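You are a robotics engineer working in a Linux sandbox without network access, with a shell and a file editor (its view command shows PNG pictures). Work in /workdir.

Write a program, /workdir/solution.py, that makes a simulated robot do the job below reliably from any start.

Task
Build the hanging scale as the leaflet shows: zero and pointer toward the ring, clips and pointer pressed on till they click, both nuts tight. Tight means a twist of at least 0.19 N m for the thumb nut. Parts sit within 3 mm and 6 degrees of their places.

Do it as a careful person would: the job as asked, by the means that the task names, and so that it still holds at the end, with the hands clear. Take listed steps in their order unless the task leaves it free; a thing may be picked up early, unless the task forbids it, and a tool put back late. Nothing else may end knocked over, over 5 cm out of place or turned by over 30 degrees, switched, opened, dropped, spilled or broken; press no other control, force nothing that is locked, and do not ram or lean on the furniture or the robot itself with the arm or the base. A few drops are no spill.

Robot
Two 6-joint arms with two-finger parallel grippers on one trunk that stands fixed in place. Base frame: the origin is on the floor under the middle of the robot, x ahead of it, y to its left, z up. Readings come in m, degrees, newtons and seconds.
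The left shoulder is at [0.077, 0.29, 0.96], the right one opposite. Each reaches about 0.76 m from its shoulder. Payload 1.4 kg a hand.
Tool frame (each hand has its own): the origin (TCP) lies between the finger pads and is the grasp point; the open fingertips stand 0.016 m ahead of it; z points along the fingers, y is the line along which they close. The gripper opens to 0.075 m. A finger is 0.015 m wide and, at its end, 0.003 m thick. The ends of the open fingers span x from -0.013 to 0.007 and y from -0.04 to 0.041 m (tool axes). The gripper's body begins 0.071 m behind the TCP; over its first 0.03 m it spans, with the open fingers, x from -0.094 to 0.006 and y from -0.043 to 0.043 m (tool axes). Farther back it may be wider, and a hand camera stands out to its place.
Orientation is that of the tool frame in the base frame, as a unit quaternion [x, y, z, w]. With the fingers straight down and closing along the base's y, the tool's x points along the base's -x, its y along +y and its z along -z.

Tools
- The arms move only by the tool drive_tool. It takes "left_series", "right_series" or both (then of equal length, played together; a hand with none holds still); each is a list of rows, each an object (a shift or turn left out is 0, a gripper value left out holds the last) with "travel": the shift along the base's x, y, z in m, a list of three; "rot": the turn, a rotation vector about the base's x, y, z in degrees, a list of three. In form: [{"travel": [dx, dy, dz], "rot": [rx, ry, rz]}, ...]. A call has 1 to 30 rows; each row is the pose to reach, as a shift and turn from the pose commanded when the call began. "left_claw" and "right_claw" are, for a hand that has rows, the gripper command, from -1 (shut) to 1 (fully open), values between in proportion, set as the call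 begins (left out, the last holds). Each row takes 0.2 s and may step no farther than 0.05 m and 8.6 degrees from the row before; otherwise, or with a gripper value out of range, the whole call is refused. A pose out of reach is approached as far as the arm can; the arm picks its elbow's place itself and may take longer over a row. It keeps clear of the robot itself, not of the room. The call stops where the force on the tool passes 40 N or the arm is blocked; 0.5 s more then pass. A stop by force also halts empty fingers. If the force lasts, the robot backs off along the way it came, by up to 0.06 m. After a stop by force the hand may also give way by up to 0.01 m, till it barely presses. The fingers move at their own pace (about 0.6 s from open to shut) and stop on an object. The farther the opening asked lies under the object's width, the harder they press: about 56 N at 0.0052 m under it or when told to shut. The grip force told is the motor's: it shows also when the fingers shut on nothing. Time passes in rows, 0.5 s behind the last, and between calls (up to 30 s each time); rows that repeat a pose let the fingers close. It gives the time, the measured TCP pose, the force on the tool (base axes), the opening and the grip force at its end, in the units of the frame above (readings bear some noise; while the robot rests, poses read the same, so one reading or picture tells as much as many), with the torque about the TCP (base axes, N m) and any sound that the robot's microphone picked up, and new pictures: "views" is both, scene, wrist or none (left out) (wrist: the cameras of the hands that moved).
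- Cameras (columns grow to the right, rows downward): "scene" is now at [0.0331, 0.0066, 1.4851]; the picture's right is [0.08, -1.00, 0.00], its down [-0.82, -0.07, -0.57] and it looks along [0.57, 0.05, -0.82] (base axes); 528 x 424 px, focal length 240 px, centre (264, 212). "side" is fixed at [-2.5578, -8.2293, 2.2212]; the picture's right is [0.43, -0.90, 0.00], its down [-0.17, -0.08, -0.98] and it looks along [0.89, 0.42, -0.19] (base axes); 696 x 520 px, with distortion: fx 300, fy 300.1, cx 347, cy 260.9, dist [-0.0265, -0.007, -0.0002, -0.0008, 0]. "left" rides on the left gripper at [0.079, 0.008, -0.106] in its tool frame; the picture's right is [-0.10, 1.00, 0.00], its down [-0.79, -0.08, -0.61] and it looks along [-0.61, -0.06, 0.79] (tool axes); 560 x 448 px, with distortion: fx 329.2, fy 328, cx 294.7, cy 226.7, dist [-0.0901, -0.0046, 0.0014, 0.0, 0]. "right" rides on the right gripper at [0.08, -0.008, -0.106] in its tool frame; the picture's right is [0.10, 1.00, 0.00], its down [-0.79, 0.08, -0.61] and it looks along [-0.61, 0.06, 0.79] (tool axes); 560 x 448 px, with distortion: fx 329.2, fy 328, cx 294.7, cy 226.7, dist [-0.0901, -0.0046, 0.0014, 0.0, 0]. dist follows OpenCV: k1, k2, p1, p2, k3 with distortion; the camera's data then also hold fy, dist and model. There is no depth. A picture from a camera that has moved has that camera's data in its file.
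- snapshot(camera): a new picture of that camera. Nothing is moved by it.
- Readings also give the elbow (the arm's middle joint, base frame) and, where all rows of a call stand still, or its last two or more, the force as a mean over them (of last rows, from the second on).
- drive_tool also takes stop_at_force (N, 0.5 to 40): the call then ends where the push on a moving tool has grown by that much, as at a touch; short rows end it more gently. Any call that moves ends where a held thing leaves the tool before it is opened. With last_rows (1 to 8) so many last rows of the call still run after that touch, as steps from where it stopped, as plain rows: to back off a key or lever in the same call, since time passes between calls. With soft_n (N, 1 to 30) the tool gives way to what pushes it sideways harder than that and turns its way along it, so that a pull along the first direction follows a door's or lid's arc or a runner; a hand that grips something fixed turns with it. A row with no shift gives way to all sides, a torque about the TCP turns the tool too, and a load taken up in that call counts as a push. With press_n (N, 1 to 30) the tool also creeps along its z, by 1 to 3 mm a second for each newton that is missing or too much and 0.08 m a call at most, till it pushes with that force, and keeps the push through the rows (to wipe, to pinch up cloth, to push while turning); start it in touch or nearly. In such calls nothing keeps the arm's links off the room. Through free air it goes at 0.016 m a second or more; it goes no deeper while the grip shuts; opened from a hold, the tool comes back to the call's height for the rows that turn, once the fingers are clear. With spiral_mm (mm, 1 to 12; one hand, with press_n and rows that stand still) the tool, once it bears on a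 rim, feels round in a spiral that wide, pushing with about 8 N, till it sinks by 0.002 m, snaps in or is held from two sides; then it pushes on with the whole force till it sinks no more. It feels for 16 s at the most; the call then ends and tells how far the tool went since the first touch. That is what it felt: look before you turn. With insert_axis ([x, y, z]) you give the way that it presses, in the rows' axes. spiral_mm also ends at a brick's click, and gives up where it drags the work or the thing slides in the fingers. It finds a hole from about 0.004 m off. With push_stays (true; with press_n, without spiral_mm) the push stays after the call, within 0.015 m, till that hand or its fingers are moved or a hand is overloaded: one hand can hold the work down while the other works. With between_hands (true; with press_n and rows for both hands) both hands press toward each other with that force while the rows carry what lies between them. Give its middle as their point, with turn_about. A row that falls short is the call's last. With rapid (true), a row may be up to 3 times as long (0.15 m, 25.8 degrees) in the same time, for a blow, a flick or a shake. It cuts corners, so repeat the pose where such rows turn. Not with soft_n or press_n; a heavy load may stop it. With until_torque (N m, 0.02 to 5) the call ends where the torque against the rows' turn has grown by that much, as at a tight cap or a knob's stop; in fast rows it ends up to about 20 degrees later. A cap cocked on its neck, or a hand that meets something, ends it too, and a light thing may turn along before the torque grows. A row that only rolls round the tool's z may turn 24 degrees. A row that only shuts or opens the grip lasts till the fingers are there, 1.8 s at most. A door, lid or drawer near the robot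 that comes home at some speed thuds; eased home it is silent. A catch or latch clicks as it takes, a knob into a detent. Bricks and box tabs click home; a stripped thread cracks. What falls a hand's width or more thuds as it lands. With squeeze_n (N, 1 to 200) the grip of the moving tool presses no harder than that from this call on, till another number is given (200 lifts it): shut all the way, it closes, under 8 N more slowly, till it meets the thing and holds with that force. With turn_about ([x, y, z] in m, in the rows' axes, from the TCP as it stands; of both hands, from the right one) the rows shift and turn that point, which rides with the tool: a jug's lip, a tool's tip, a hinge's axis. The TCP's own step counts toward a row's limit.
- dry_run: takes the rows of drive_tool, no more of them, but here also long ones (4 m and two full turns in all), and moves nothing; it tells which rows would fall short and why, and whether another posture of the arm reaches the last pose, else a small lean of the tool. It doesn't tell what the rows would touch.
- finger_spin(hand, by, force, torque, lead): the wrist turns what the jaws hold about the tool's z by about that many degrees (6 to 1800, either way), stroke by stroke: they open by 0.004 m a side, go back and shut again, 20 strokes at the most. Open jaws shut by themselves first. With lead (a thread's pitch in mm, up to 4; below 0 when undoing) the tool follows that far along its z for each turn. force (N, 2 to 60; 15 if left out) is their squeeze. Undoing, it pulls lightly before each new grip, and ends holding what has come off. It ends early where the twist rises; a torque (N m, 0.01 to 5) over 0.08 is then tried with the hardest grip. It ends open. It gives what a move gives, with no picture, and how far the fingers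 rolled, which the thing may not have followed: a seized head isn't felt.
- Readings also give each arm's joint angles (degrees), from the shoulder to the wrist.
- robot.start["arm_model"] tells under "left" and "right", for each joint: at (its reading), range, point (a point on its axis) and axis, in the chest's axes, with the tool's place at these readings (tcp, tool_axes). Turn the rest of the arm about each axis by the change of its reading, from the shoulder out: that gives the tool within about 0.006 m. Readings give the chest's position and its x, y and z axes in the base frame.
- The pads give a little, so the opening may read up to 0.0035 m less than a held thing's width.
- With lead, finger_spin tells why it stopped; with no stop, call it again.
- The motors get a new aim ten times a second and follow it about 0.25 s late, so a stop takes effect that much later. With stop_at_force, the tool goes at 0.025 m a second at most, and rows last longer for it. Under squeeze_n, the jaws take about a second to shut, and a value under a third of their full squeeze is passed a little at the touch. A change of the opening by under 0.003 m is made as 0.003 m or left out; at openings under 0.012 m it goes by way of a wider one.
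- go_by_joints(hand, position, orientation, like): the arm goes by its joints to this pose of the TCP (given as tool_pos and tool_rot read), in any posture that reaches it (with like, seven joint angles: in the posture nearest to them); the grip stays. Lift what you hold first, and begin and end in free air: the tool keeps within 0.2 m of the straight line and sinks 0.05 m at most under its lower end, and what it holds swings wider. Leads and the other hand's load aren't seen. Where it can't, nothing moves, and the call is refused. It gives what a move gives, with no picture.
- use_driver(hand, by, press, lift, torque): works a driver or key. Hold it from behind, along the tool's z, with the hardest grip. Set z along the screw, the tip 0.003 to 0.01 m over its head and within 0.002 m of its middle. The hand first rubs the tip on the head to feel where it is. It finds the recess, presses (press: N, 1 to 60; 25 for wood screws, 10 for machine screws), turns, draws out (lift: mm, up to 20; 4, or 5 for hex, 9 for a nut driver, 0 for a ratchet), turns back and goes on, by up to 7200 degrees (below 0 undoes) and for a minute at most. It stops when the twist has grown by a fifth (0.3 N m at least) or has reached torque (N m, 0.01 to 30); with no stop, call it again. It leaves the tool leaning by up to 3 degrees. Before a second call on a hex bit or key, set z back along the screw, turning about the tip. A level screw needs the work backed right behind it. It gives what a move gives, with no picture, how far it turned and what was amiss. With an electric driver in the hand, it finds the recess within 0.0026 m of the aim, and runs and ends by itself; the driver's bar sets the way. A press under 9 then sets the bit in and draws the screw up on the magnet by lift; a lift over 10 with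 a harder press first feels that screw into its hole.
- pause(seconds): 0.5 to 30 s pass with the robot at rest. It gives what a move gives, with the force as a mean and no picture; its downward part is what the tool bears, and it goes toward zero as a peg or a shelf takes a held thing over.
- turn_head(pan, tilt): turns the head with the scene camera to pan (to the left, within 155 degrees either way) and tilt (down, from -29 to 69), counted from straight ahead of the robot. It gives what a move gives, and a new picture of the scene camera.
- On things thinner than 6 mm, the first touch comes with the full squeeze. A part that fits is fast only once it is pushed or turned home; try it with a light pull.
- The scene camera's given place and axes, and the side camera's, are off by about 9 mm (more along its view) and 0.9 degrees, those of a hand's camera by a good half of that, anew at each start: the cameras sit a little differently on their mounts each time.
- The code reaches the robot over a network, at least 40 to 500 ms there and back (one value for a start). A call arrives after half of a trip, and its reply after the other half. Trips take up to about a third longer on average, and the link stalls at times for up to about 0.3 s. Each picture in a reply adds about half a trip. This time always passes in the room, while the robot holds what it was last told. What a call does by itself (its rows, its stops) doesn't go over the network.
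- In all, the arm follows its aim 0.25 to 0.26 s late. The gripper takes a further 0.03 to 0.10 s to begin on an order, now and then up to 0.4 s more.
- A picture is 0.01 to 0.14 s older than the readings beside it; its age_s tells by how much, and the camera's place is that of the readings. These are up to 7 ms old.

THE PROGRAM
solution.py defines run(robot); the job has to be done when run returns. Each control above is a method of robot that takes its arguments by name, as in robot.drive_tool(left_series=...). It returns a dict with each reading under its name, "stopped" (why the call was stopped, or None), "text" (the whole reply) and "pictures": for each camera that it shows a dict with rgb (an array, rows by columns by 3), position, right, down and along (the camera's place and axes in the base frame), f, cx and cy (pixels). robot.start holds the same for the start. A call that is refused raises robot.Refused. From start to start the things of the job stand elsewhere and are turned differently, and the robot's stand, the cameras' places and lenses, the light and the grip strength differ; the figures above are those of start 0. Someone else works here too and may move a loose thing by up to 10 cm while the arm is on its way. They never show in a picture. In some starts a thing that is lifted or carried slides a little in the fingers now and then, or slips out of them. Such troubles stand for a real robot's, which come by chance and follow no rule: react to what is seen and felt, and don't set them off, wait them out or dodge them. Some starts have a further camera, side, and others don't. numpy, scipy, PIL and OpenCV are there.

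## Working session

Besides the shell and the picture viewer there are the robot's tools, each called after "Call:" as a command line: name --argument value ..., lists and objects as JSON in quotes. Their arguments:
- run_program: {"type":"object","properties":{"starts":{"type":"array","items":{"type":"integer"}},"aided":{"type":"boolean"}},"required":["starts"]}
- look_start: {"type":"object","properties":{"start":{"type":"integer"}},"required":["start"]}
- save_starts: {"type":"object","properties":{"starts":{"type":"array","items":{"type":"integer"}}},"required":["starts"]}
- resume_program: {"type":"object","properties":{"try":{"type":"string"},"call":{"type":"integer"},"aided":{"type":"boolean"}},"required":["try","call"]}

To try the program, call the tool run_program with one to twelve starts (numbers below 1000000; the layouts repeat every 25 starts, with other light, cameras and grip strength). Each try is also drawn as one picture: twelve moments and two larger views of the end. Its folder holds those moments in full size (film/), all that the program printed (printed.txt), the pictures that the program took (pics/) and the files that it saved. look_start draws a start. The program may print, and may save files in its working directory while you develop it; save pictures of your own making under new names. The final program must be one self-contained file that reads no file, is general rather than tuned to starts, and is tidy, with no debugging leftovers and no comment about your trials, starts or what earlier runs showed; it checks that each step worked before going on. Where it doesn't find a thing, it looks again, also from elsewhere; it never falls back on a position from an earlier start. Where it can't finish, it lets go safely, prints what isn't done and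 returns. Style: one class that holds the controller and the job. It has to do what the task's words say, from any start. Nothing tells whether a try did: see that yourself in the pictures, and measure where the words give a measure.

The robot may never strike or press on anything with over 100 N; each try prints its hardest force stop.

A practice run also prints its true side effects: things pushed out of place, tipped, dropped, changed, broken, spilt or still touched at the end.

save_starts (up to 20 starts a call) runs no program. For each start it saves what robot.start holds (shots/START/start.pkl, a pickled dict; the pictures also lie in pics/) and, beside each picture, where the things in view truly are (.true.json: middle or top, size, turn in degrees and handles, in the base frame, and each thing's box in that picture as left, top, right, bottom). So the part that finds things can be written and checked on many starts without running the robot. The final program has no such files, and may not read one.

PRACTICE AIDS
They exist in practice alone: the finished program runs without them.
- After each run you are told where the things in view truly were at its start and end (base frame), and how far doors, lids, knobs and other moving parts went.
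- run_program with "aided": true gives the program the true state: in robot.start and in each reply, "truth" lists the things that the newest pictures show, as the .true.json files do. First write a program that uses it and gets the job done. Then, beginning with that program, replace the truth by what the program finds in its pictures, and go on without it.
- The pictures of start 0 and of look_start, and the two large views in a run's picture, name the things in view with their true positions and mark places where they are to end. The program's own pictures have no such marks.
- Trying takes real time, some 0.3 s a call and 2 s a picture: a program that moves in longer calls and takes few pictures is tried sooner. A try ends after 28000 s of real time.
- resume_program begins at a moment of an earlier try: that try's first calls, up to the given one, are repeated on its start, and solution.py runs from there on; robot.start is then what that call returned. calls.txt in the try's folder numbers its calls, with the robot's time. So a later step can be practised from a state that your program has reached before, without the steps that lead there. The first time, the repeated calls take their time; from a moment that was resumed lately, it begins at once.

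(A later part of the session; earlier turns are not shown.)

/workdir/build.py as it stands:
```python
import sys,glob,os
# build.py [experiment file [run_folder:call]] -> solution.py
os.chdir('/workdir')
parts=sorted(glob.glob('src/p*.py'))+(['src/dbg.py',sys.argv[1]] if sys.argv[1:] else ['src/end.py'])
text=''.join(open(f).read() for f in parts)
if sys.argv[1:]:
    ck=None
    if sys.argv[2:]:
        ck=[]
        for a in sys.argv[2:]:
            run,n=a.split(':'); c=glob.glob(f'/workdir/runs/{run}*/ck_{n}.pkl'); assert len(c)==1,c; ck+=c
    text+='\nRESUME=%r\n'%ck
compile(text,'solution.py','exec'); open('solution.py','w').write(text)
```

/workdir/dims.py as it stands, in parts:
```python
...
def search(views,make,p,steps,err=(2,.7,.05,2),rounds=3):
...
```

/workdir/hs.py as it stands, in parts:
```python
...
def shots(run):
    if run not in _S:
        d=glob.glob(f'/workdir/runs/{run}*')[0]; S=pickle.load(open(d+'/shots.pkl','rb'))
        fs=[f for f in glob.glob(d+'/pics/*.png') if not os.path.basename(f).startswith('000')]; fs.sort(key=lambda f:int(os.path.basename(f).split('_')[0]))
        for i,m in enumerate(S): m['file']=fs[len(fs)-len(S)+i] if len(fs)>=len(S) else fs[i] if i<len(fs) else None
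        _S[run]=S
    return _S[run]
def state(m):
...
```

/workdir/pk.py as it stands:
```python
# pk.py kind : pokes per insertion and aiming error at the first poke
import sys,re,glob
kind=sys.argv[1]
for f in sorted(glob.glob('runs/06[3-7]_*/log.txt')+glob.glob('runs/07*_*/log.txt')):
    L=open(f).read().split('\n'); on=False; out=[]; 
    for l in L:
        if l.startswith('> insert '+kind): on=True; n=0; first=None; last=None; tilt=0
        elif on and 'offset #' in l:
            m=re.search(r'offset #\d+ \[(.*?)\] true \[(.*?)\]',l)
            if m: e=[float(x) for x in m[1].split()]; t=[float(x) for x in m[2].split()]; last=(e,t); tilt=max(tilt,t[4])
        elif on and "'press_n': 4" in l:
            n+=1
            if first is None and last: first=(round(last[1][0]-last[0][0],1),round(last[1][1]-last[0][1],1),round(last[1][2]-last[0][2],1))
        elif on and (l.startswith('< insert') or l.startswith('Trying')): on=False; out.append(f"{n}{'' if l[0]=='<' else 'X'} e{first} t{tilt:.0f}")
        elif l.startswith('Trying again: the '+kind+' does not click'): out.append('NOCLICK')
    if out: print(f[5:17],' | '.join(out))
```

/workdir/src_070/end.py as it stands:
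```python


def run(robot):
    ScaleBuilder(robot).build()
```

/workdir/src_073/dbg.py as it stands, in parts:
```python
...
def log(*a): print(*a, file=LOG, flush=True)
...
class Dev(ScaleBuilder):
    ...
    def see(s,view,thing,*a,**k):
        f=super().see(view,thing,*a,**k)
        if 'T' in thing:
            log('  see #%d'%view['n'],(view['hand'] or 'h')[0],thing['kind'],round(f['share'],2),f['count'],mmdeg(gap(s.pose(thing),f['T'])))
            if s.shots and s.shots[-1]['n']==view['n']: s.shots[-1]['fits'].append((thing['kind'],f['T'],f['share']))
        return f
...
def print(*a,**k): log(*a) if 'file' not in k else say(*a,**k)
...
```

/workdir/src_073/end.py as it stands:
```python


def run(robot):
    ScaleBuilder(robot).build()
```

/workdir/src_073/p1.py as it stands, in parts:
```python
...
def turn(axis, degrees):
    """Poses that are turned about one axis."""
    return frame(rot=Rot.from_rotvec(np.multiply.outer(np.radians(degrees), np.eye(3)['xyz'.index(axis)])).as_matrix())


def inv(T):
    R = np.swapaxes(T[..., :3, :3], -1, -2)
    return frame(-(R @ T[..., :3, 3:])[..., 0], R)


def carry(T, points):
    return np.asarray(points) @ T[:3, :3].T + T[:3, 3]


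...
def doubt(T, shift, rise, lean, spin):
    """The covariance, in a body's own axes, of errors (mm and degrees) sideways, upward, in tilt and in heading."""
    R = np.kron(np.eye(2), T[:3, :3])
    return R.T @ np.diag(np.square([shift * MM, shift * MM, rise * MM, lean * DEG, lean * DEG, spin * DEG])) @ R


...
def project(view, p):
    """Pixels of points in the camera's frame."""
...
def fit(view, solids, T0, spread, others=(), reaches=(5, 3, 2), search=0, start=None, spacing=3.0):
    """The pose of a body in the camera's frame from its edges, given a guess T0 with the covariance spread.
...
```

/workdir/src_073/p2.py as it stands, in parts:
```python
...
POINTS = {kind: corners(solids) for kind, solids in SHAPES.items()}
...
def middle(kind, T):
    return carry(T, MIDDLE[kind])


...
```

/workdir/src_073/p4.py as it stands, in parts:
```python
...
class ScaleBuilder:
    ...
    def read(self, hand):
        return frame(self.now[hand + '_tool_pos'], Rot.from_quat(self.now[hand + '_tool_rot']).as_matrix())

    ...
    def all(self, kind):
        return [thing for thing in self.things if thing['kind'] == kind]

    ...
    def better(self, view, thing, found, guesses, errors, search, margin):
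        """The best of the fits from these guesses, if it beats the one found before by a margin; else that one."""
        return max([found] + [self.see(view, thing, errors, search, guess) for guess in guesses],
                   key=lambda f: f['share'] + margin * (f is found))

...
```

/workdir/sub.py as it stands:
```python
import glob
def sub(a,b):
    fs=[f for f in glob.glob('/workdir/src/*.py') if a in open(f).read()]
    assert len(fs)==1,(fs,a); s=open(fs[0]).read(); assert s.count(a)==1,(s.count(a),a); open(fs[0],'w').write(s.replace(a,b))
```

```bash
cd /workdir && cp -r src src_073b 2>/dev/null; rm -rf src_073b; cat > e.py <<'EOF'
from sub import sub
sub("""        found = fit(view, solids, inv(C) @ T, doubt(T, *errors), others, (8, 5, 3, 2) if search > 10 else (4, 3, 2), search)
""","""        free = np.r_[1, 1, 1, 0.1 if kind == 'bridge' and not thing.get('hand') else 1, 1, 1]  # its roll hardly shows
        found = fit(view, solids, inv(C) @ T, doubt(T, *errors) * np.outer(free, free), others, (8, 5, 3, 2) if search > 10 else (4, 3, 2), search)
""")
EOF
python e.py; python build.py; cat > t28.py <<'EOF'
exec(open('hs.py').read())
import sys
for d in sorted(glob.glob('runs/06[3-7]_*')+glob.glob('runs/07[03]_*')):
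    run=d[5:]; L=int(d[-3:])%25
    if sys.argv[1]=='21' and L!=21 or sys.argv[1]!='21' and L==21: continue
    if sys.argv[1]=='some' and int(d[-3:]) not in (156,176,182,192,201,208,218,222,223,224,225): continue
    S=shots(run); first=True
    for m in S:
        if m['tag'] not in('take','draw_near') or not any(k=='bridge' for k,T,sh in m['fits']) or any(k=='bridge' and (h or se) for k,T,h,se in m['poses']): continue
        s,v=state(m); t=s.all('bridge')[0]; T=t['T']; roll=np.degrees(np.arcsin(T[2,1])); G=T@turn('z',0)@turn('x',-roll)
        tr=[x for x in m['truth'] or [] if x['name']=='bearing bridge']
        old=max([(sh,P) for k,P,sh in m['fits'] if k=='bridge'],key=lambda x:x[0])
        out=[]
        for r in (0,15,-15,30,-30):
            f=s.see(v,t,(8,6,8,6),30,G@turn('x',r)); out.append('%d: %.2f/%d r%.0f z%.0f'%(r,f['share'],f['count'],np.degrees(np.arcsin(f['T'][2,1])),1e3*middle('bridge',f['T'])[2]))
        print(run,'#%d'%m['n'],m['tag'][:4],'true',tr and tr[0]['tilt'],'prior %.0f'%roll,'old %.2f r%.0f |'%(old[0],np.degrees(np.arcsin(old[1][2,1]))),' | '.join(out),flush=True)
EOF
(OMP_NUM_THREADS=1 python t28.py 21 > o1.txt 2>&1 &) ; OMP_NUM_THREADS=1 python t28.py some > o2.txt 2>&1; sleep 3; cat o1.txt o2.txt
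```

```text
063_start146 #348 take true 33 prior -2 old 1.00 r-32 | 0: 0.81/179 r-0 z754 | 15: 0.72/208 r14 z756 | -15: 0.76/242 r-14 z757 | 30: 0.51/182 r30 z754 | -30: 1.00/224 r-30 z755
063_start146 #350 draw true 33 prior -32 old 0.96 r-32 | 0: 0.87/83 r0 z748 | 15: 0.46/69 r15 z753 | -15: 0.98/50 r-15 z750 | 30: 0.69/75 r30 z755 | -30: 0.96/24 r-30 z752
063_start146 #361 take true 0 prior 0 old 0.98 r-0 | 0: 0.98/220 r-0 z750 | 15: 0.78/202 r15 z749 | -15: 0.77/211 r-14 z750 | 30: 0.79/149 r30 z750 | -30: 0.71/142 r-30 z750
063_start146 #364 take true 0 prior -0 old 0.98 r-0 | 0: 0.98/240 r-0 z750 | 15: 0.67/227 r14 z753 | -15: 0.88/306 r-14 z752 | 30: 0.71/112 r30 z749 | -30: 0.65/118 r-30 z749
065_start171 #332 take true 33 prior 0 old 0.99 r-33 | 0: 0.79/175 r-0 z753 | 15: 0.80/254 r14 z754 | -15: 0.74/188 r-15 z752 | 30: 0.33/99 r30 z754 | -30: 0.98/223 r-30 z754
065_start171 #334 draw true 33 prior -33 old 0.96 r-31 | 0: 0.61/163 r-0 z753 | 15: 0.47/124 r15 z757 | -15: 0.88/238 r-16 z755 | 30: 0.43/100 r30 z751 | -30: 0.96/281 r-30 z755
065_start171 #344 take true 0 prior 0 old 1.00 r0 | 0: 1.00/222 r-0 z750 | 15: 0.77/198 r15 z750 | -15: 0.76/199 r-15 z749 | 30: 0.81/185 r30 z751 | -30: 0.73/163 r-30 z751
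065_start171 #347 take true 0 prior 0 old 0.98 r-0 | 0: 0.98/241 r-0 z750 | 15: 0.75/213 r15 z749 | -15: 0.73/217 r-15 z750 | 30: 0.73/111 r30 z748 | -30: 0.65/118 r-30 z749
067_start196 #331 take true 33 prior -1 old 0.99 r-32 | 0: 0.82/157 r-0 z753 | 15: 0.83/227 r14 z755 | -15: 0.53/165 r-15 z757 | 30: 0.70/150 r30 z753 | -30: 0.99/194 r-30 z754
067_start196 #333 draw true 33 prior -32 old 0.93 r-32 | 0: 0.64/182 r-0 z753 | 15: 0.65/176 r15 z754 | -15: 0.88/247 r-16 z753 | 30: 0.42/109 r30 z753 | -30: 0.93/284 r-29 z755
067_start196 #343 take true 0 prior -0 old 1.00 r0 | 0: 1.00/231 r-0 z750 | 15: 0.79/218 r15 z750 | -15: 0.80/215 r-15 z750 | 30: 0.75/171 r30 z751 | -30: 0.83/182 r-30 z751
067_start196 #346 take true 0 prior 0 old 1.00 r0 | 0: 1.00/260 r0 z750 | 15: 0.79/245 r14 z750 | -15: 0.77/232 r-15 z750 | 30: 0.72/176 r30 z751 | -30: 0.82/194 r-30 z751
067_start196 #355 take true 0 prior -0 old 0.99 r-0 | 0: 0.99/198 r-0 z751 | 15: 0.79/181 r15 z748 | -15: 0.76/182 r-15 z751 | 30: 0.83/154 r30 z751 | -30: 0.73/142 r-30 z751
067_start196 #358 take true 0 prior -0 old 1.00 r-0 | 0: 1.00/223 r-0 z750 | 15: 0.78/198 r15 z748 | -15: 0.76/218 r-14 z751 | 30: 0.81/167 r30 z751 | -30: 0.74/165 r-30 z750
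073_start221 #315 take true 33 prior -2 old 1.00 r-32 | 0: 0.82/164 r-0 z753 | 15: 0.75/221 r14 z755 | -15: 0.54/174 r-15 z755 | 30: 0.71/158 r30 z752 | -30: 0.99/203 r-30 z754
073_start221 #317 draw true 33 prior -32 old 0.96 r-31 | 0: 0.62/181 r-0 z753 | 15: 0.64/179 r15 z755 | -15: 0.89/270 r-16 z754 | 30: 0.43/109 r30 z754 | -30: 0.96/307 r-29 z755
073_start221 #327 take true 0 prior 0 old 1.00 r-0 | 0: 1.00/205 r-0 z751 | 15: 0.69/193 r14 z756 | -15: 0.90/264 r-14 z754 | 30: 0.79/100 r30 z751 | -30: 0.74/142 r-30 z750
073_start221 #330 take true 0 prior -0 old 1.00 r-0 | 0: 1.00/234 r-0 z751 | 15: 0.78/198 r15 z748 | -15: 0.72/229 r-14 z750 | 30: 0.83/189 r30 z752 | -30: 0.68/123 r-30 z750
064_start156 #401 take true 0 prior -2 old 1.00 r-4 | 0: 1.00/307 r-1 z759 | 15: 0.73/201 r15 z758 | -15: 0.96/302 r-14 z758 | 30: 0.68/181 r30 z761 | -30: 0.83/195 r-30 z758
064_start156 #403 take true 0 prior -4 old 0.99 r-5 | 0: 0.84/296 r-1 z759 | 15: 0.72/221 r15 z758 | -15: 0.91/321 r-15 z758 | 30: 0.44/135 r30 z761 | -30: 0.80/210 r-30 z758
066_start176 #469 take true 0 prior 13 old 0.99 r5 | 0: 0.97/323 r1 z756 | 15: 0.95/313 r14 z755 | -15: 0.76/214 r-15 z756 | 30: 0.75/208 r30 z756 | -30: 0.62/156 r-29 z759
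066_start176 #472 take true 0 prior 5 old 0.90 r5 | 0: 0.93/262 r0 z755 | 15: 0.73/242 r15 z755 | -15: 0.74/231 r-15 z755 | 30: 0.71/214 r30 z756 | -30: 0.77/210 r-30 z756
066_start182 #413 take true 0 prior 2 old 1.00 r1 | 0: 1.00/227 r0 z759 | 15: 0.73/186 r15 z757 | -15: 0.72/210 r-15 z757 | 30: 0.78/194 r30 z760 | -30: 0.73/177 r-30 z759
066_start182 #415 take true 0 prior 1 old 0.95 r1 | 0: 0.94/262 r0 z759 | 15: 0.71/229 r15 z758 | -15: 0.73/269 r-14 z759 | 30: 0.71/213 r30 z760 | -30: 0.68/196 r-30 z759
066_start182 #433 take true 0 prior -0 old 0.96 r-1 | 0: 0.96/312 r-0 z743 | 15: 0.73/204 r15 z741 | -15: 0.75/238 r-14 z741 | 30: 0.73/190 r30 z742 | -30: 0.73/188 r-30 z741
066_start182 #436 take true 0 prior -1 old 0.97 r-1 | 0: 0.97/360 r-1 z743 | 15: 0.70/221 r15 z742 | -15: 0.89/325 r-13 z742 | 30: 0.69/206 r30 z743 | -30: 0.71/212 r-30 z741
066_start182 #454 take true 0 prior 6 old 0.95 r5 | 0: 0.95/307 r1 z742 | 15: 0.93/297 r14 z740 | -15: 0.72/199 r-15 z740 | 30: 0.73/186 r30 z740 | -30: 0.72/190 r-30 z743
066_start182 #456 take true 0 prior 5 old 0.94 r5 | 0: 0.89/330 r1 z742 | 15: 0.88/315 r15 z740 | -15: 0.70/219 r-15 z740 | 30: 0.72/207 r30 z739 | -30: 0.68/202 r-30 z743
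066_start192 #324 take true 0 prior -19 old 0.90 r-15 | 0: 0.89/237 r-0 z758 | 15: 0.73/166 r15 z756 | -15: 0.88/178 r-15 z756 | 30: 0.70/178 r30 z764 | -30: 0.69/148 r-30 z755
066_start192 #327 take true 0 prior -15 old 0.82 r-14 | 0: 0.83/326 r-0 z758 | 15: 0.69/230 r15 z757 | -15: 0.83/236 r-15 z756 | 30: 0.54/174 r29 z761 | -30: 0.75/204 r-30 z755
066_start192 #401 take true 0 prior 0 old 0.96 r1 | 0: 0.96/333 r0 z741 | 15: 0.82/282 r14 z740 | -15: 0.72/216 r-15 z740 | 30: 0.78/204 r30 z741 | -30: 0.74/208 r-30 z742
066_start192 #404 take true 0 prior 1 old 0.97 r1 | 0: 0.96/377 r0 z742 | 15: 0.92/358 r12 z741 | -15: 0.72/244 r-15 z741 | 30: 0.77/226 r30 z741 | -30: 0.73/232 r-30 z743
070_start201 #366 take true 0 prior 13 old 0.96 r6 | 0: 0.97/310 r1 z756 | 15: 0.92/283 r14 z754 | -15: 0.75/203 r-15 z755 | 30: 0.71/183 r30 z755 | -30: 0.73/173 r-30 z759
070_start201 #369 take true 0 prior 6 old 0.96 r5 | 0: 0.98/249 r-0 z756 | 15: 0.71/213 r15 z756 | -15: 0.74/199 r-15 z755 | 30: 0.72/193 r30 z755 | -30: 0.82/201 r-30 z756
070_start201 #387 take true 0 prior 0 old 0.98 r0 | 0: 0.97/248 r-0 z738 | 15: 0.77/223 r15 z738 | -15: 0.74/239 r-14 z739 | 30: 0.79/203 r30 z739 | -30: 0.72/206 r-30 z739
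070_start201 #389 take true 0 prior 0 old 0.96 r0 | 0: 0.96/368 r0 z738 | 15: 0.77/252 r15 z738 | -15: 0.75/284 r-14 z738 | 30: 0.77/224 r30 z740 | -30: 0.72/233 r-30 z738
070_start208 #304 take true 0 prior -18 old 0.98 r-8 | 0: 0.97/281 r-1 z758 | 15: 0.75/207 r15 z758 | -15: 0.91/205 r-15 z757 | 30: 0.72/187 r30 z759 | -30: 0.77/176 r-30 z758
070_start208 #306 take true 0 prior -8 old 0.92 r-8 | 0: 0.95/344 r-0 z758 | 15: 0.80/280 r15 z758 | -15: 0.76/278 r-14 z757 | 30: 0.72/205 r30 z758 | -30: 0.79/208 r-30 z758
073_start218 #380 take true 0 prior -25 old 0.91 r-17 | 0: 0.74/195 r-0 z761 | 15: 0.74/157 r15 z761 | -15: 0.91/209 r-16 z756 | 30: 0.46/88 r30 z757 | -30: 0.88/223 r-28 z757
073_start218 #383 take true 0 prior -20 old 0.83 r-20 | 0: 0.70/198 r0 z757 | 15: 0.72/211 r15 z760 | -15: 0.90/284 r-15 z758 | 30: 0.46/110 r30 z755 | -30: 0.88/291 r-28 z757
073_start218 #479 take true 0 prior -0 old 0.96 r-0 | 0: 0.96/231 r-0 z740 | 15: 0.73/210 r15 z740 | -15: 0.75/231 r-14 z741 | 30: 0.74/194 r30 z740 | -30: 0.73/195 r-30 z741
073_start218 #482 take true 0 prior -0 old 0.95 r-0 | 0: 0.96/258 r0 z740 | 15: 0.72/230 r15 z740 | -15: 0.73/241 r-15 z740 | 30: 0.73/215 r30 z740 | -30: 0.73/220 r-30 z740
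073_start222 #411 take true 0 prior -24 old 0.90 r-16 | 0: 0.83/236 r-1 z757 | 15: 0.77/191 r15 z756 | -15: 0.91/230 r-16 z755 | 30: 0.48/112 r30 z758 | -30: 0.79/230 r-29 z755
073_start222 #413 take true 0 prior -18 old 0.89 r-10 | 0: 0.76/199 r-0 z758 | 15: 0.71/150 r15 z755 | -15: 0.87/169 r-15 z755 | 30: 0.74/152 r30 z763 | -30: 0.67/206 r-29 z758
073_start222 #415 take true 0 prior -11 old 0.89 r-11 | 0: 0.82/273 r-1 z757 | 15: 0.70/188 r15 z754 | -15: 0.86/214 r-15 z756 | 30: 0.53/146 r30 z760 | -30: 0.71/186 r-30 z755
073_start223 #288 take true 7 prior -1 old 0.95 r-1 | 0: 0.96/236 r-0 z756 | 15: 0.75/216 r15 z757 | -15: 0.80/230 r-15 z757 | 30: 0.73/199 r30 z757 | -30: 0.80/200 r-30 z756
073_start223 #290 take true 7 prior 1 old 0.98 r1 | 0: 0.98/254 r0 z758 | 15: 0.80/234 r15 z759 | -15: 0.76/230 r-15 z759 | 30: 0.84/221 r30 z759 | -30: 0.77/218 r-30 z759
073_start223 #292 take true 7 prior 1 old 0.98 r1 | 0: 0.98/273 r-0 z758 | 15: 0.78/247 r15 z758 | -15: 0.77/253 r-15 z758 | 30: 0.84/238 r30 z758 | -30: 0.77/236 r-30 z758
073_start224 #326 take true 0 prior -0 old 0.98 r0 | 0: 0.98/228 r-0 z750 | 15: 0.67/210 r14 z753 | -15: 0.81/269 r-14 z751 | 30: 0.68/115 r30 z750 | -30: 0.66/110 r-30 z750
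073_start224 #328 take true 0 prior 0 old 0.95 r0 | 0: 0.95/257 r0 z749 | 15: 0.65/235 r14 z753 | -15: 0.83/306 r-13 z750 | 30: 0.67/128 r30 z749 | -30: 0.67/134 r-30 z749
```

```bash
cd /workdir && cat > t29.py <<'EOF'
exec(open('hs.py').read())
ims=[]
for run,n in (('073_start218',380),('073_start218',383),('073_start222',411),('073_start222',413)):
    m=[m for m in shots(run) if m['n']==n][0]; s,v=state(m); t=s.all('bridge')[0]; T=t['T']; roll=np.degrees(np.arcsin(T[2,1])); G=T@turn('x',-roll)
    f=s.see(v,t,(8,6,8,6),30,G)
    uv=project(v,carry(f['seen'],POINTS['bridge'])); c=uv.mean(0).astype(int)
    im=np.ascontiguousarray(v['rgb'][...,::-1]); k=2; im=cv2.resize(im,None,fx=k,fy=k,interpolation=cv2.INTER_CUBIC)
    for p in uv[:8]: cv2.circle(im,tuple(np.int32(p*k)),3,(0,0,255),-1)
    im=cv2.copyMakeBorder(im,400,400,400,400,0); ims.append(im[c[1]*k+400-250:c[1]*k+400+250,c[0]*k+400-350:c[0]*k+400+350])
    print([x for x in m['truth'] if x['name']=='bearing bridge'], middle('bridge',f['T']))
cv2.imwrite('v/a.png',np.vstack([np.hstack(ims[:2]),np.hstack(ims[2:])]))
EOF
OMP_NUM_THREADS=1 python t29.py
```

```text
[{'name': 'bearing bridge', 'centre': [0.42, 0.542, 0.76], 'size': [0.136, 0.02, 0.006], 'yaw': -90.0, 'tilt': 0, 'foot_top_z': [0.757, 0.763]}] [0.4 0.5 0.8]
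[{'name': 'bearing bridge', 'centre': [0.42, 0.542, 0.76], 'size': [0.136, 0.02, 0.006], 'yaw': -90.0, 'tilt': 0, 'foot_top_z': [0.757, 0.763]}] [0.4 0.5 0.8]
[{'name': 'bearing bridge', 'centre': [0.462, 0.493, 0.76], 'size': [0.136, 0.02, 0.006], 'yaw': -94.0, 'tilt': 0, 'foot_top_z': [0.757, 0.763]}] [0.5 0.5 0.8]
[{'name': 'bearing bridge', 'centre': [0.462, 0.493, 0.76], 'size': [0.136, 0.02, 0.006], 'yaw': -94.0, 'tilt': 0, 'foot_top_z': [0.757, 0.763]}] [0.5 0.5 0.8]
```

View /workdir/v/a.png

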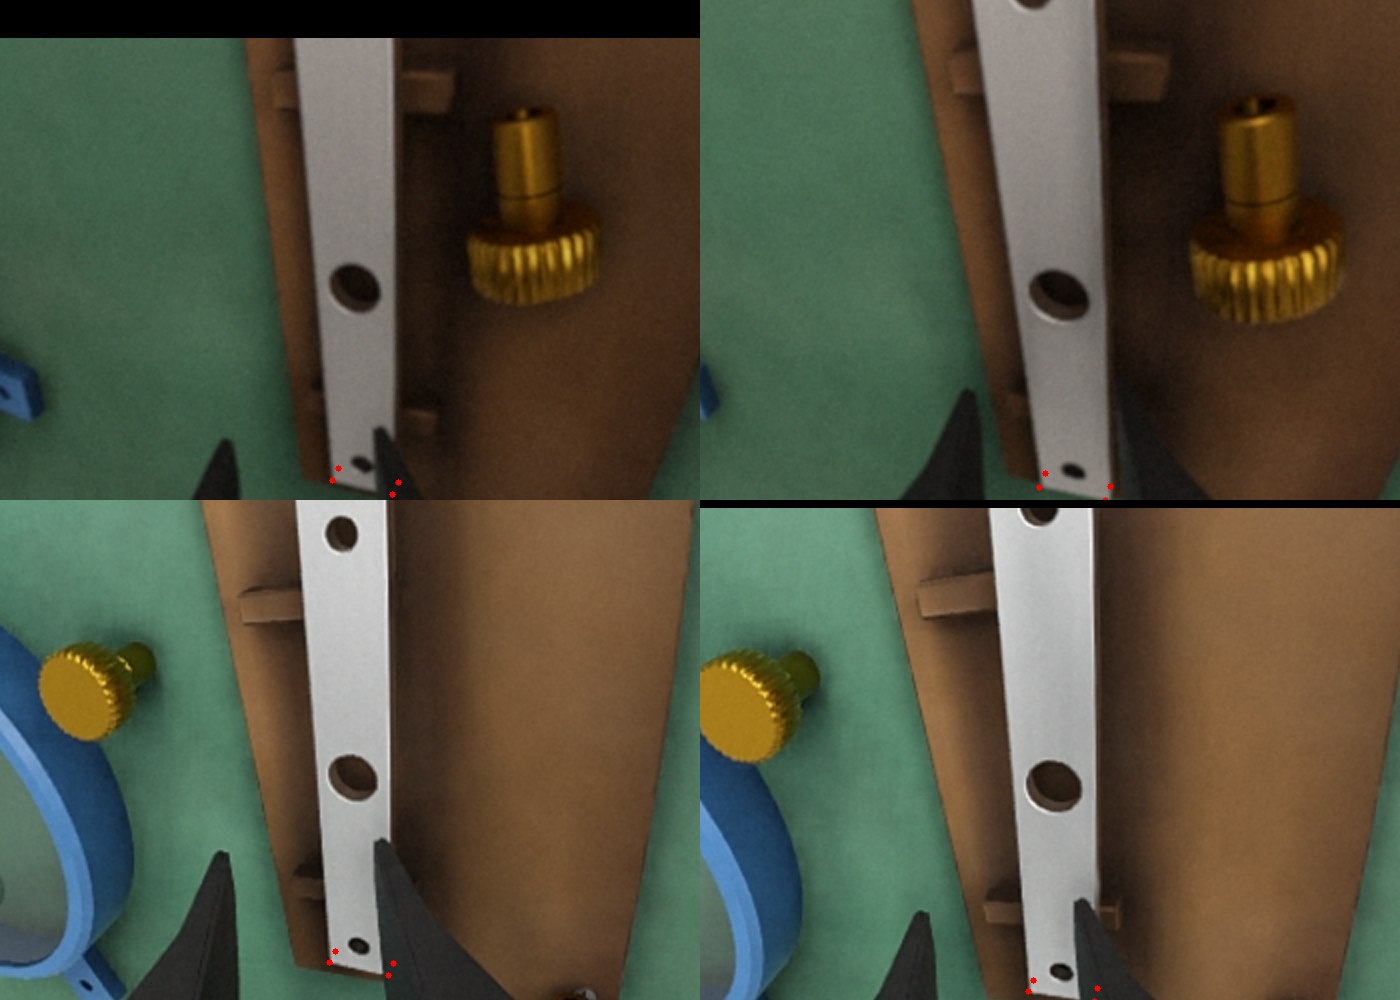

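```bash
cd /workdir && cat > e.py <<'EOF'
from sub import sub
sub("""        found = self.see(view, thing, errors, search, guess)
        if kind == 'bridge' and found['share'] < 0.93:
            found = self.better(view, thing, found, guess @ turn('x', [30, -30]), errors, search, 0.08)
""","""        if kind == 'bridge':  # its sides mirror what is around, so it is taken to lie flat unless it very clearly leans
            guess = guess @ turn('x', -np.degrees(np.arctan(guess[2, 1] / guess[2, 2])))
        found = self.see(view, thing, errors, search, guess)
        if kind == 'bridge' and found['share'] < 0.92:
            found = self.better(view, thing, found, guess @ turn('x', [30, -30]), errors, search, max(0.92 - found['share'], 0.08))
""")
EOF
python e.py; python pk.py pointer | tail -50 | cut -c1-150; python pk.py clip | grep -c .; python pk.py clip | grep -E "NOCLICK|X " | cut -c1-200
```

```text
065_start170 1 e(-0.5, -0.1, 0.9) t1
065_start171 2 e(0.7, -0.6, -0.5) t1
065_start173 1 e(1.1, 1.6, 0.2) t1
065_start177 1 e(0.0, -0.9, 0.4) t1
065_start181 1 e(0.3, 0.2, 1.9) t2
066_start175 1 e(0.1, 0.7, 0.9) t1
066_start176 1 e(0.9, -0.6, -1.0) t2
066_start178 5 e(-1.8, 1.6, -2.3) t10 | NOCLICK | 2 e(3.8, 0.4, 4.9) t19 | NOCLICK | 1 e(1.4, -0.8, -1.7) t2
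066_start179 2 e(-0.1, 0.7, -0.2) t1
066_start182 1 e(0.4, -0.4, 2.7) t4
066_start183 2 e(1.7, 0.4, -2.5) t2
066_start185 1 e(0.1, 0.3, -1.0) t1
066_start186 2 e(-0.1, -0.6, -0.1) t1
066_start192 1 e(-0.7, 1.0, -0.2) t1
066_start194 2 e(1.7, 2.2, -2.4) t1
066_start197 1 e(-0.3, 0.0, -1.2) t1
066_start199 2 e(0.2, 0.4, 0.8) t1
067_start187 2 e(0.9, 1.4, 1.1) t4
067_start188 2 e(-2.1, 0.2, -2.0) t1
067_start189 2 e(1.0, 1.0, 1.2) t1
067_start191 1 e(0.3, -0.8, 3.7) t1
067_start193 8 e(-0.1, -1.1, 0.0) t2
067_start196 1 e(0.4, 0.5, 1.2) t2
067_start198 1 e(-0.6, 2.2, 0.7) t1
067_start202 1 e(-0.2, 0.4, 0.6) t1
067_start206 3 e(0.9, 0.6, 0.7) t5
067_start209 1 e(0.8, 1.5, 1.1) t2
070_start200 1 e(0.2, 1.3, -0.6) t1
070_start201 12X e(-1.1, -1.0, -0.1) t2 | 1 e(-1.7, -0.7, 5.8) t15 | NOCLICK | 2 e(0.7, -2.3, 2.8) t16 | NOCLICK | 12 e(1.7, -2.5, -0.4) t3
070_start203 1 e(-0.3, 1.7, -4.0) t9 | NOCLICK | 1 e(0.6, 0.7, 2.4) t1
070_start204 5 e(1.2, 1.6, -0.8) t2
070_start207 1 e(0.1, 0.4, 0.9) t1
070_start208 4 e(0.7, -0.6, -1.7) t3
070_start210 1 e(0.4, 0.4, 0.2) t1
070_start211 1 e(0.1, -0.5, 0.2) t1
070_start212 12X e(0.6, -0.4, 3.0) t5 | 4 e(1.5, -2.9, -1.0) t4
070_start213 12X e(-2.2, -0.8, 0.4) t2 | 6 e(-1.5, -2.7, -0.8) t2
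070_start215 5 e(-0.3, -0.1, 0.7) t2
071_start214 2 e(0.4, 0.6, 2.3) t3
072_start214 3 e(0.2, 0.8, 1.8) t2
073_start216 1 e(1.3, -1.4, 2.9) t2 | NOCLICK
073_start217 2 e(1.0, 1.4, 0.6) t1
073_start218 1 e(-0.3, 0.4, 0.6) t2 | NOCLICK | 1 e(0.7, 0.5, 0.5) t7 | NOCLICK | 1 e(-1.0, 0.4, -0.9) t2 | NOCLICK | 1 e(0.7, 0.9, 1.1) t2 | NOCLICK 
073_start219 8 e(1.5, 0.2, -1.5) t3
073_start220 1 e(0.2, -0.5, 0.2) t2
073_start221 6 e(0.1, -0.7, 0.4) t2
073_start222 1 e(0.5, -1.4, 5.3) t4 | NOCLICK | 1 e(-1.1, 0.9, 2.5) t1
073_start223 12X e(-0.7, 2.0, -0.2) t2 | 7 e(-1.0, 2.8, -0.2) t2
073_start224 1 e(-0.5, 0.9, 0.3) t1
073_start227 4 e(-0.0, 0.0, -0.5) t2
76
066_start182 1 e(-0.2, -1.1, -0.1) t1 | 0X eNone t0 | 2 e(-1.0, 0.7, -0.4) t1
```

```bash
cd /workdir && cat > pl.py <<'EOF'
import sys,re,glob
f=glob.glob('runs/%s*/log.txt'%sys.argv[1])[0]; kind=sys.argv[2]; on=False; prev=None; after=False
for l in open(f):
    if l.startswith(('> insert '+kind,'> gauge '+kind)): on=True; print(l.strip())
    elif on and 'offset #' in l:
        m=re.search(r'offset #(\d+) \[(.*?)\] true \[(.*?)\]',l)
        if not m: continue
        e=[float(x) for x in m[2].split()]; t=[float(x) for x in m[3].split()]; prev='est %5.1f %5.1f %5.1f true %5.1f %5.1f %5.1f t%d'%(*e[:3],*t[:3],t[4])
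        if after: print('->',prev,'#'+m[1]); after=False
    elif on and "'press_n'" in l:
        print('  spiral'.ljust(48) if 'spiral' in l else '  '+prev.ljust(46),end=' '); after=True
    elif on and l.startswith(('< insert','Trying')): on=False; print(l.strip())
EOF
python pl.py 073_start223 pointer; python pl.py 073_start219 pointer; python pl.py 070_start213 pointer; python pl.py 073_start221 pointer
```

```text
> insert pointer [call 493]
  est  -0.1  -0.2  12.2 true  -0.8   1.8  12.0 t2 -> est  -0.3   0.7   6.6 true  -2.2   2.2   5.0 t2 #509
  est   0.3  -0.0   9.6 true  -0.8   0.5   8.0 t1 -> est  -0.0   0.1   5.5 true  -1.3   1.3   6.0 t1 #515
  spiral                                         -> est  -0.0   0.1   5.3 true  -2.2   0.8   5.0 t2 #517
  est  -0.8  -0.3  10.5 true  -3.0   1.1   9.0 t0 -> est   0.0   1.0   6.3 true  -2.3   3.1   6.0 t1 #539
  est   0.2   0.4   9.8 true  -2.0   2.0   8.0 t1 -> est  -0.2  -1.4   6.2 true  -2.6  -0.5   6.0 t1 #548
  spiral                                         -> est  -0.9  -1.3   5.2 true  -3.4  -1.0   6.0 t1 #550
  est  -0.2  -0.3  10.2 true  -2.7   1.2   9.0 t1 -> est   1.5  -0.0   6.6 true  -1.2   0.5   6.0 t1 #559
  est   0.2   0.0   9.8 true  -2.4   0.9   9.0 t1 -> est   0.0   0.3   5.9 true  -2.6   0.8   6.0 t1 #574
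  spiral                                         -> est  -0.6  -0.2   5.5 true  -3.6   1.2   6.0 t2 #576
  est   0.2  -0.5  10.5 true  -2.3   1.4   8.0 t1 -> est  -0.1   3.0   6.6 true  -2.8   5.3   6.0 t0 #596
  est  -0.7  -0.0  10.2 true  -3.1   1.6   9.0 t1 -> est   1.2   3.2   5.9 true  -1.5   4.9   6.0 t0 #618
  spiral                                         -> est   0.8   2.9   5.0 true  -2.3   4.4   6.0 t1 #620
  est  -0.1  -0.2   9.5 true  -2.6   2.8   7.0 t2 -> est  -2.0   2.4   6.8 true  -4.9   4.3   6.0 t1 #635
  est   0.2  -0.4   8.6 true  -3.1   0.5   8.0 t1 -> est  -0.3  -3.5   6.0 true  -2.8  -2.8   6.0 t1 #651
  spiral                                         -> est  -1.4  -3.8   5.4 true  -4.2  -2.4   6.0 t1 #653
  est   1.1  -0.0   9.1 true  -0.5   1.5   7.0 t1 -> est   0.8  -2.4   6.4 true  -1.2  -0.9   6.0 t1 #679
  est  -0.2   0.2   9.3 true  -2.2   1.1   9.0 t1 -> est  -1.6  -2.5   6.7 true  -4.3  -1.5   6.0 t1 #684
  spiral                                         -> est  -2.1  -2.8   5.6 true  -3.9  -1.5   6.0 t1 #686
Trying again: the pointer does not go on.
> insert pointer [call 710]
  est  -0.3  -0.1  12.2 true  -1.3   2.7  12.0 t1 -> est  -0.1  -0.8   6.0 true  -0.8   1.8   5.0 t2 #722
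  est   0.4  -0.4  10.0 true  -0.8   1.8   9.0 t1 -> est  -0.3  -0.3   5.8 true  -1.7   1.3   6.0 t0 #731
  spiral                                         -> est  -1.4  -0.0   5.3 true  -3.1   1.7   6.0 t1 #733
  est   1.1  -0.7   9.2 true   0.4   1.3   8.0 t1 -> est  -0.4   1.2   6.6 true  -1.8   3.6   6.0 t1 #758
  est  -0.3   0.1   9.8 true  -1.8   1.5   9.0 t2 -> est  -0.5  -1.7   6.2 true  -2.1  -0.0   6.0 t2 #772
  spiral                                         -> est  -1.4  -1.7   5.1 true  -2.1  -0.0   6.0 t2 #774
  est   0.3   0.4  10.8 true  -0.5   3.7   9.0 t2 -> est   1.2  -0.0   6.6 true   0.4   2.3   6.0 t1 #792
  est  -0.0   0.4   9.9 true  -1.0   3.2   9.0 t1 -> est   0.5   2.8   5.9 true  -0.6   5.4   6.0 t1 #808
  spiral                                         -> est   0.1   2.8   5.3 true  -1.1   4.9   6.0 t1 #810
  est   0.1  -0.2  10.4 true  -0.8   2.0   8.0 t2 -> est   0.7  -2.1   1.0 true  -1.2   0.5   0.0 t1 #818
< insert None
> insert pointer [call 553]
  est  -0.3   0.1  12.5 true   1.2   0.3  11.0 t1 -> est  -0.2   0.2   7.3 true   0.2   0.6   6.0 t2 #573
  est   0.0  -0.6  10.6 true   0.4  -0.4  10.0 t2 -> est  -0.3  -0.3   6.0 true   0.4  -0.4   6.0 t2 #582
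  spiral                                         -> est   0.1  -0.5   5.6 true  -0.0  -0.4   6.0 t3 #584
  est  -0.5   0.5  10.5 true  -0.4   1.8  10.0 t1 -> est   1.7   1.6   6.0 true   1.7   2.3   6.0 t2 #606
  est  -0.1  -0.2   9.8 true   0.2   0.6   9.0 t1 -> est  -1.8  -0.9   6.0 true  -1.6   0.1   6.0 t1 #623
  spiral                                         -> est  -2.2  -0.6   5.8 true  -0.6  -0.1   6.0 t2 #625
  est  -0.0   0.2   9.5 true   1.3   1.3   9.0 t1 -> est  -0.6   2.1   6.0 true   1.1   2.5   6.0 t1 #638
  est   0.5   0.8  11.1 true   2.2   1.6  10.0 t1 -> est   1.7  -0.1   6.1 true   3.7   0.8   6.0 t1 #661
  spiral                                         -> est   1.8   0.1   5.8 true   3.7   0.8   6.0 t2 #663
  est   0.3  -0.2   9.7 true   0.7   0.4   9.0 t1 -> est  -1.4  -0.7   6.3 true  -1.0  -0.1   6.0 t1 #672
  est   0.3  -0.3   9.7 true   1.0  -0.2   9.0 t1 -> est  -1.4   0.9   0.4 true  -0.7   0.8   0.0 t1 #677
< insert None
> insert pointer [call 519]
  est   0.2   0.8  12.6 true  -2.0   0.0  13.0 t1 -> est  -0.4   0.5   7.4 true  -2.6   0.0   7.0 t1 #529
  est   0.3   0.4   9.6 true  -1.6  -1.0   9.0 t1 -> est   1.0  -0.4   6.0 true  -0.6  -1.0   6.0 t1 #536
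  spiral                                         -> est   1.2   0.4   5.5 true   0.4  -1.0   6.0 t1 #538
  est  -0.5   0.0  10.5 true  -2.5  -0.8   9.0 t0 -> est  -2.1   0.8   6.5 true  -4.0   0.0   6.0 t0 #548
  est   0.4  -0.4  10.0 true  -1.4  -1.7  10.0 t0 -> est   0.9  -2.4   5.3 true  -0.4  -3.0   6.0 t0 #569
  spiral                                         -> est   1.2  -1.9   4.8 true   0.6  -3.0   6.0 t1 #571
  est  -0.2  -0.1   9.5 true  -2.4  -0.2   8.0 t1 -> est  -2.7   0.1   6.4 true  -4.4   0.0   6.0 t1 #593
  est   0.4   0.1  10.9 true  -2.0  -0.2  10.0 t0 -> est  -0.0   0.7   6.0 true  -1.0   0.0   6.0 t0 #599
  spiral                                         -> est   0.6   1.2   5.6 true  -1.4   1.0   6.0 t0 #601
  est  -0.0   0.1  10.3 true  -3.1  -0.2   9.0 t1 -> est   2.4  -1.6   6.5 true   0.6  -2.0   6.0 t1 #618
  est   0.6   0.1  10.0 true  -1.5  -0.2   9.0 t0 -> est  -2.0   1.6   5.8 true  -3.0   1.0   6.0 t0 #626
  spiral                                         -> est  -1.8   2.3   5.4 true  -3.0   1.0   6.0 t0 #628
  est  -0.3   0.1  10.1 true  -2.4  -2.2   9.0 t0 -> est  -0.9  -2.3   6.3 true  -2.4  -4.0   6.0 t0 #637
  est   0.1   0.0   9.9 true  -2.1  -2.0   9.0 t0 -> est  -3.6   1.5   6.0 true  -5.4   0.0   6.0 t1 #642
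  spiral                                         -> est  -3.3   1.9   5.3 true  -5.0   0.0   6.0 t1 #644
  est  -0.4  -0.4  10.2 true  -3.4  -1.7   9.0 t1 -> est  -1.5  -1.1   6.7 true  -3.4  -2.0   6.0 t1 #659
  est  -0.1   0.8  10.1 true  -2.1  -1.2   9.0 t1 -> est   2.9  -2.0   5.7 true   2.0  -3.0   6.0 t0 #684
  spiral                                         -> est   3.2  -1.6   5.4 true   2.4  -3.0   6.0 t0 #686
Trying again: the pointer does not go on.
> insert pointer [call 709]
  est   0.1  -0.3  10.8 true  -1.4  -3.0  10.0 t1 -> est  -1.3   1.7   6.5 true  -2.4  -1.0   6.0 t1 #722
  est   0.4  -0.5   8.7 true  -0.7  -3.0   8.0 t1 -> est  -0.4   1.0   5.9 true  -1.4  -2.0   6.0 t1 #732
  spiral                                         -> est  -1.1   0.7   5.0 true  -1.7  -1.0   6.0 t2 #734
  est  -0.1  -0.4   9.1 true  -1.4  -2.7   8.0 t1 -> est  -1.5  -0.8   6.4 true  -2.4  -3.0   6.0 t1 #748
  est  -0.1  -0.2   9.1 true  -1.4  -2.2   8.0 t1 -> est   1.6   1.0   6.0 true   0.6  -1.0   6.0 t0 #753
  spiral                                         -> est   0.9   0.3   5.3 true  -0.4   0.0   6.0 t1 #755
  est   0.5   0.1   9.6 true  -1.5  -1.8   8.0 t1 -> est   0.7  -0.9   6.3 true  -1.0  -2.0   6.0 t1 #764
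  est  -0.5   0.0  10.9 true  -1.5  -2.5  10.0 t0 -> est   0.8   2.9   0.2 true   0.0   1.0   0.0 t0 #784
< insert None
> insert pointer [call 514]
  est  -0.1   0.3  11.6 true   0.0  -0.4  12.0 t1 -> est  -0.3  -0.7   5.1 true  -0.8  -0.9   6.0 t1 #526
  est  -1.0   0.6  10.4 true  -0.5   0.5  10.0 t1 -> est   0.7  -0.4   5.2 true   1.4  -0.8   6.0 t1 #548
  spiral                                         -> est  -0.0   0.2   4.9 true   0.0  -0.4   6.0 t1 #550
  est   0.6   1.0   9.6 true   0.9   0.8   8.0 t1 -> est  -0.5   2.0   6.3 true  -0.5   1.8   6.0 t1 #573
  est   0.3   0.5  10.2 true   0.5  -0.1   9.0 t1 -> est   0.5  -1.8   5.7 true   0.7  -2.1   6.0 t1 #596
  spiral                                         -> est   0.1  -2.0   5.8 true  -0.2  -2.6   6.0 t1 #598
  est  -0.1  -0.5  10.0 true   0.2  -0.3   9.0 t1 -> est  -1.7   0.1   6.0 true  -1.3  -0.0   6.0 t1 #612
  est   0.3   0.1  10.6 true   0.3   0.5   9.0 t1 -> est  -0.1   1.9   6.0 true  -0.1   1.8   6.0 t1 #622
  spiral                                         -> est   0.2   0.5   1.1 true   0.9   0.1   0.0 t2 #624
< insert None
```

```bash
cd /workdir; python ov.py 073_start223 3 480 497:pointer:110 509:pointer:110 559:pointer:110 574:pointer:110 722:pointer:110 818:pointer:110
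```

```text
(no output)
```

View /workdir/v/a.png

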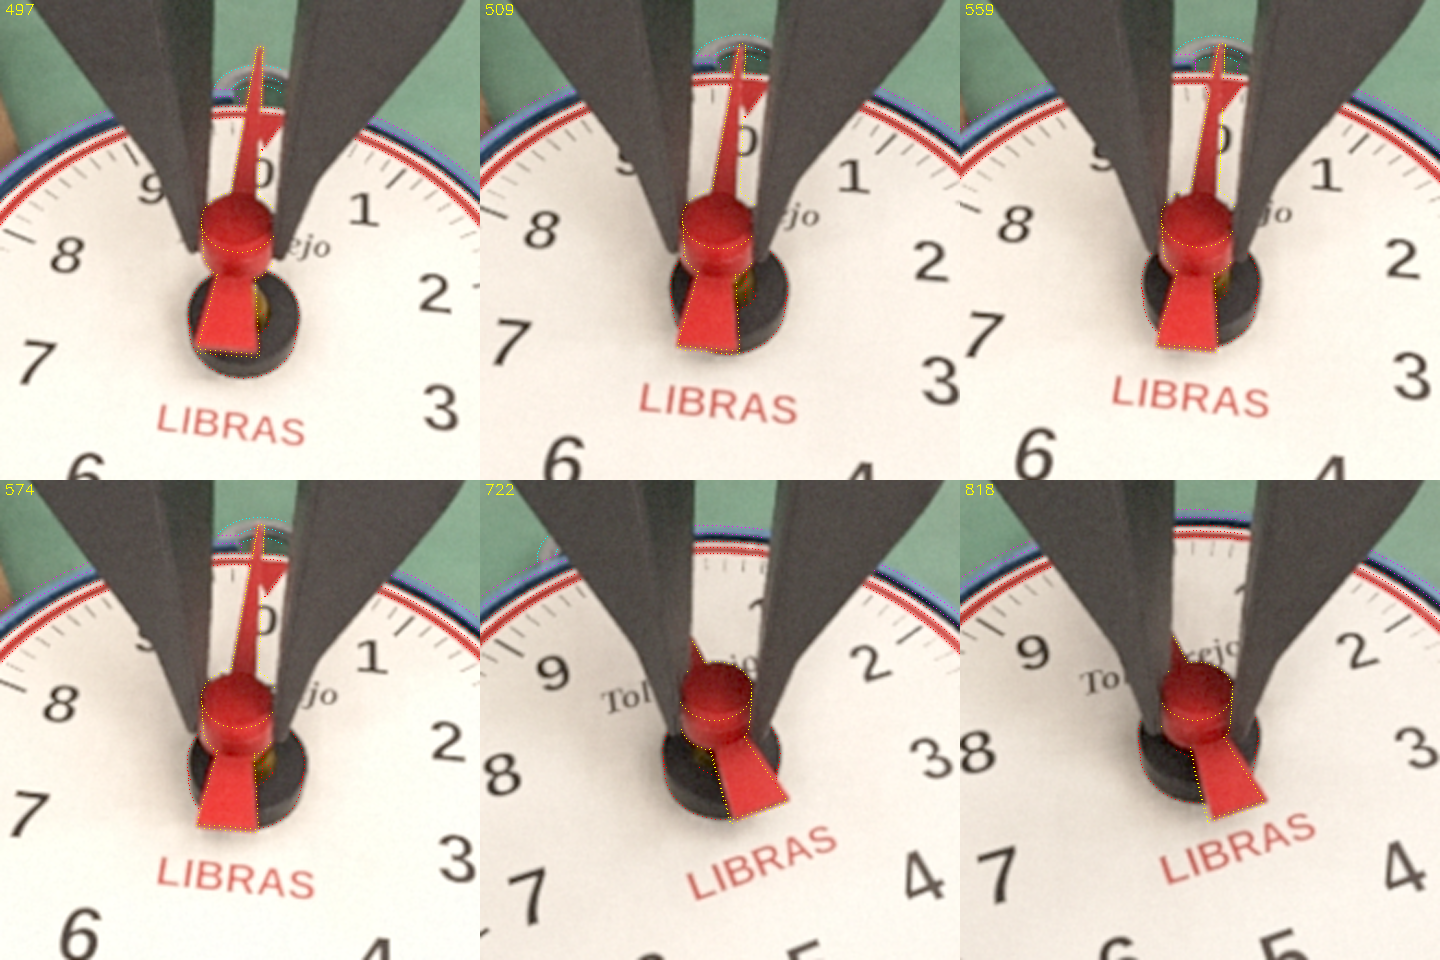

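```bash
cd /workdir && for r in 073_start223 070_start213 070_start201 070_start212 073_start219 073_start221 067_start193 073_start220 073_start224; do echo $r; grep -E "^RELEASE (dial|pinion|bridge|pointer)" runs/$r*/log.txt | tail -4| cut -c1-140; done; python ov.py 073_start223 2 600 $(grep "^RELEASE dial" runs/073_start223*/log.txt | tail -1 | sed 's/.*#\([0-9]*\).*/\1/'):dial:70 491:-:200
```

```text
073_start223
RELEASE pinion #285 est [0. 0. 0.] true [-0.5  0.9  0.  -0.   0. ]
RELEASE bridge #319 est [0. 0. 0.] true [0.9 0.5 0.  0.  0. ]
RELEASE dial #480 est [ 1.8 -0.7 -0.4] true [ 1.4 -0.4 -0.5 -1.   0. ]
RELEASE pointer #822 est [ 1.8  0.  -0.5] true [ 0.2  0.1 -1.  -1.   0. ]
070_start213
RELEASE pinion #349 est [0. 0. 0.] true [0. 0. 0. 0. 0.]
RELEASE bridge #379 est [0. 0. 0.] true [0. 0. 0. 0. 0.]
RELEASE dial #507 est [ 0.3  2.2 -0.7] true [ 0.   2.   1.5 -1.   2. ]
RELEASE pointer #790 est [0.9 0.5 2.3] true [-0.6  1.  -1.   1.   1. ]
070_start201
RELEASE pinion #363 est [0. 0. 0.] true [ 0.  0.  0. -0.  0.]
RELEASE bridge #420 est [0. 0. 0.] true [0. 0. 0. 0. 0.]
RELEASE dial #576 est [ 0.1  1.6 -0.7] true [ 0.   2.  -0.5 -1.   0. ]
RELEASE pointer #1088 est [ 0.7  2.2 -0.9] true [ 0.6  1.  -1.  -1.   0. ]
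070_start212
RELEASE pinion #348 est [0. 0. 0.] true [ 0.  0.  0. -0.  0.]
RELEASE bridge #369 est [0. 0. 0.] true [ 0.9 -0.5  0.   0.   0. ]
RELEASE dial #516 est [-0.8  1.9  0.5] true [-0.3  1.4  1.5  0.   2. ]
RELEASE pointer #842 est [-0.9  1.9 -0.1] true [-0.5  1.5 -1.   0.   0. ]
073_start219
RELEASE pinion #368 est [0. 0. 0.] true [ 0.  0.  0. -0.  0.]
RELEASE bridge #414 est [0. 0. 0.] true [0. 0. 0. 1. 0.]
RELEASE dial #543 est [-0.1  0.1 -0.1] true [ 0.   0.  -0.5  0.   0. ]
RELEASE pointer #681 est [-0.7  0.  -0.1] true [-0.7  0.8 -1.   0.   0. ]
073_start221
RELEASE pinion #313 est [0. 0. 0.] true [ 0.  0.  0. -0.  0.]
RELEASE bridge #360 est [0. 0. 0.] true [ 0.  0.  0. -0.  0.]
RELEASE dial #503 est [-0.8  1.  -0.3] true [-0.5  0.9 -0.5  0.   0. ]
RELEASE pointer #628 est [-0.7  1.4  1.4] true [-0.5  0.5 -1.   1.   0. ]
067_start193
RELEASE pinion #374 est [0. 0. 0.] true [ 0.  0.  0. -0.  0.]
RELEASE bridge #427 est [0. 0. 0.] true [0. 0. 0. 0. 0.]
RELEASE dial #853 est [ 0.5  2.  -1.7] true [ 0.9  1.8  1.5 -2.   2. ]
RELEASE pointer #1011 est [0.4 0.9 0.7] true [ 0.5  1.4 -1.   1.   0. ]
073_start220
RELEASE pinion #370 est [0. 0. 0.] true [ 0.  0.  0. -0.  0.]
RELEASE bridge #399 est [0. 0. 0.] true [0. 0. 0. 0. 0.]
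RELEASE dial #514 est [-0.3 -1.2 -0.6] true [-0.5 -0.9 -0.5  0.   0. ]
RELEASE pointer #548 est [-0.3  1.6 -0.6] true [ 0.1  1.8 -1.  -1.   0. ]
073_start224
RELEASE pinion #323 est [0. 0. 0.] true [ 0.  0.  0. -0.  0.]
RELEASE bridge #356 est [0. 0. 0.] true [0. 0. 0. 0. 0.]
RELEASE dial #490 est [ 0.  -1.4 -0.1] true [ 0.  -1.4 -0.5  0.   0. ]
RELEASE pointer #522 est [ 0.5 -0.7 -0.8] true [-1.1  0.9 -1.  -1.   0. ]
```

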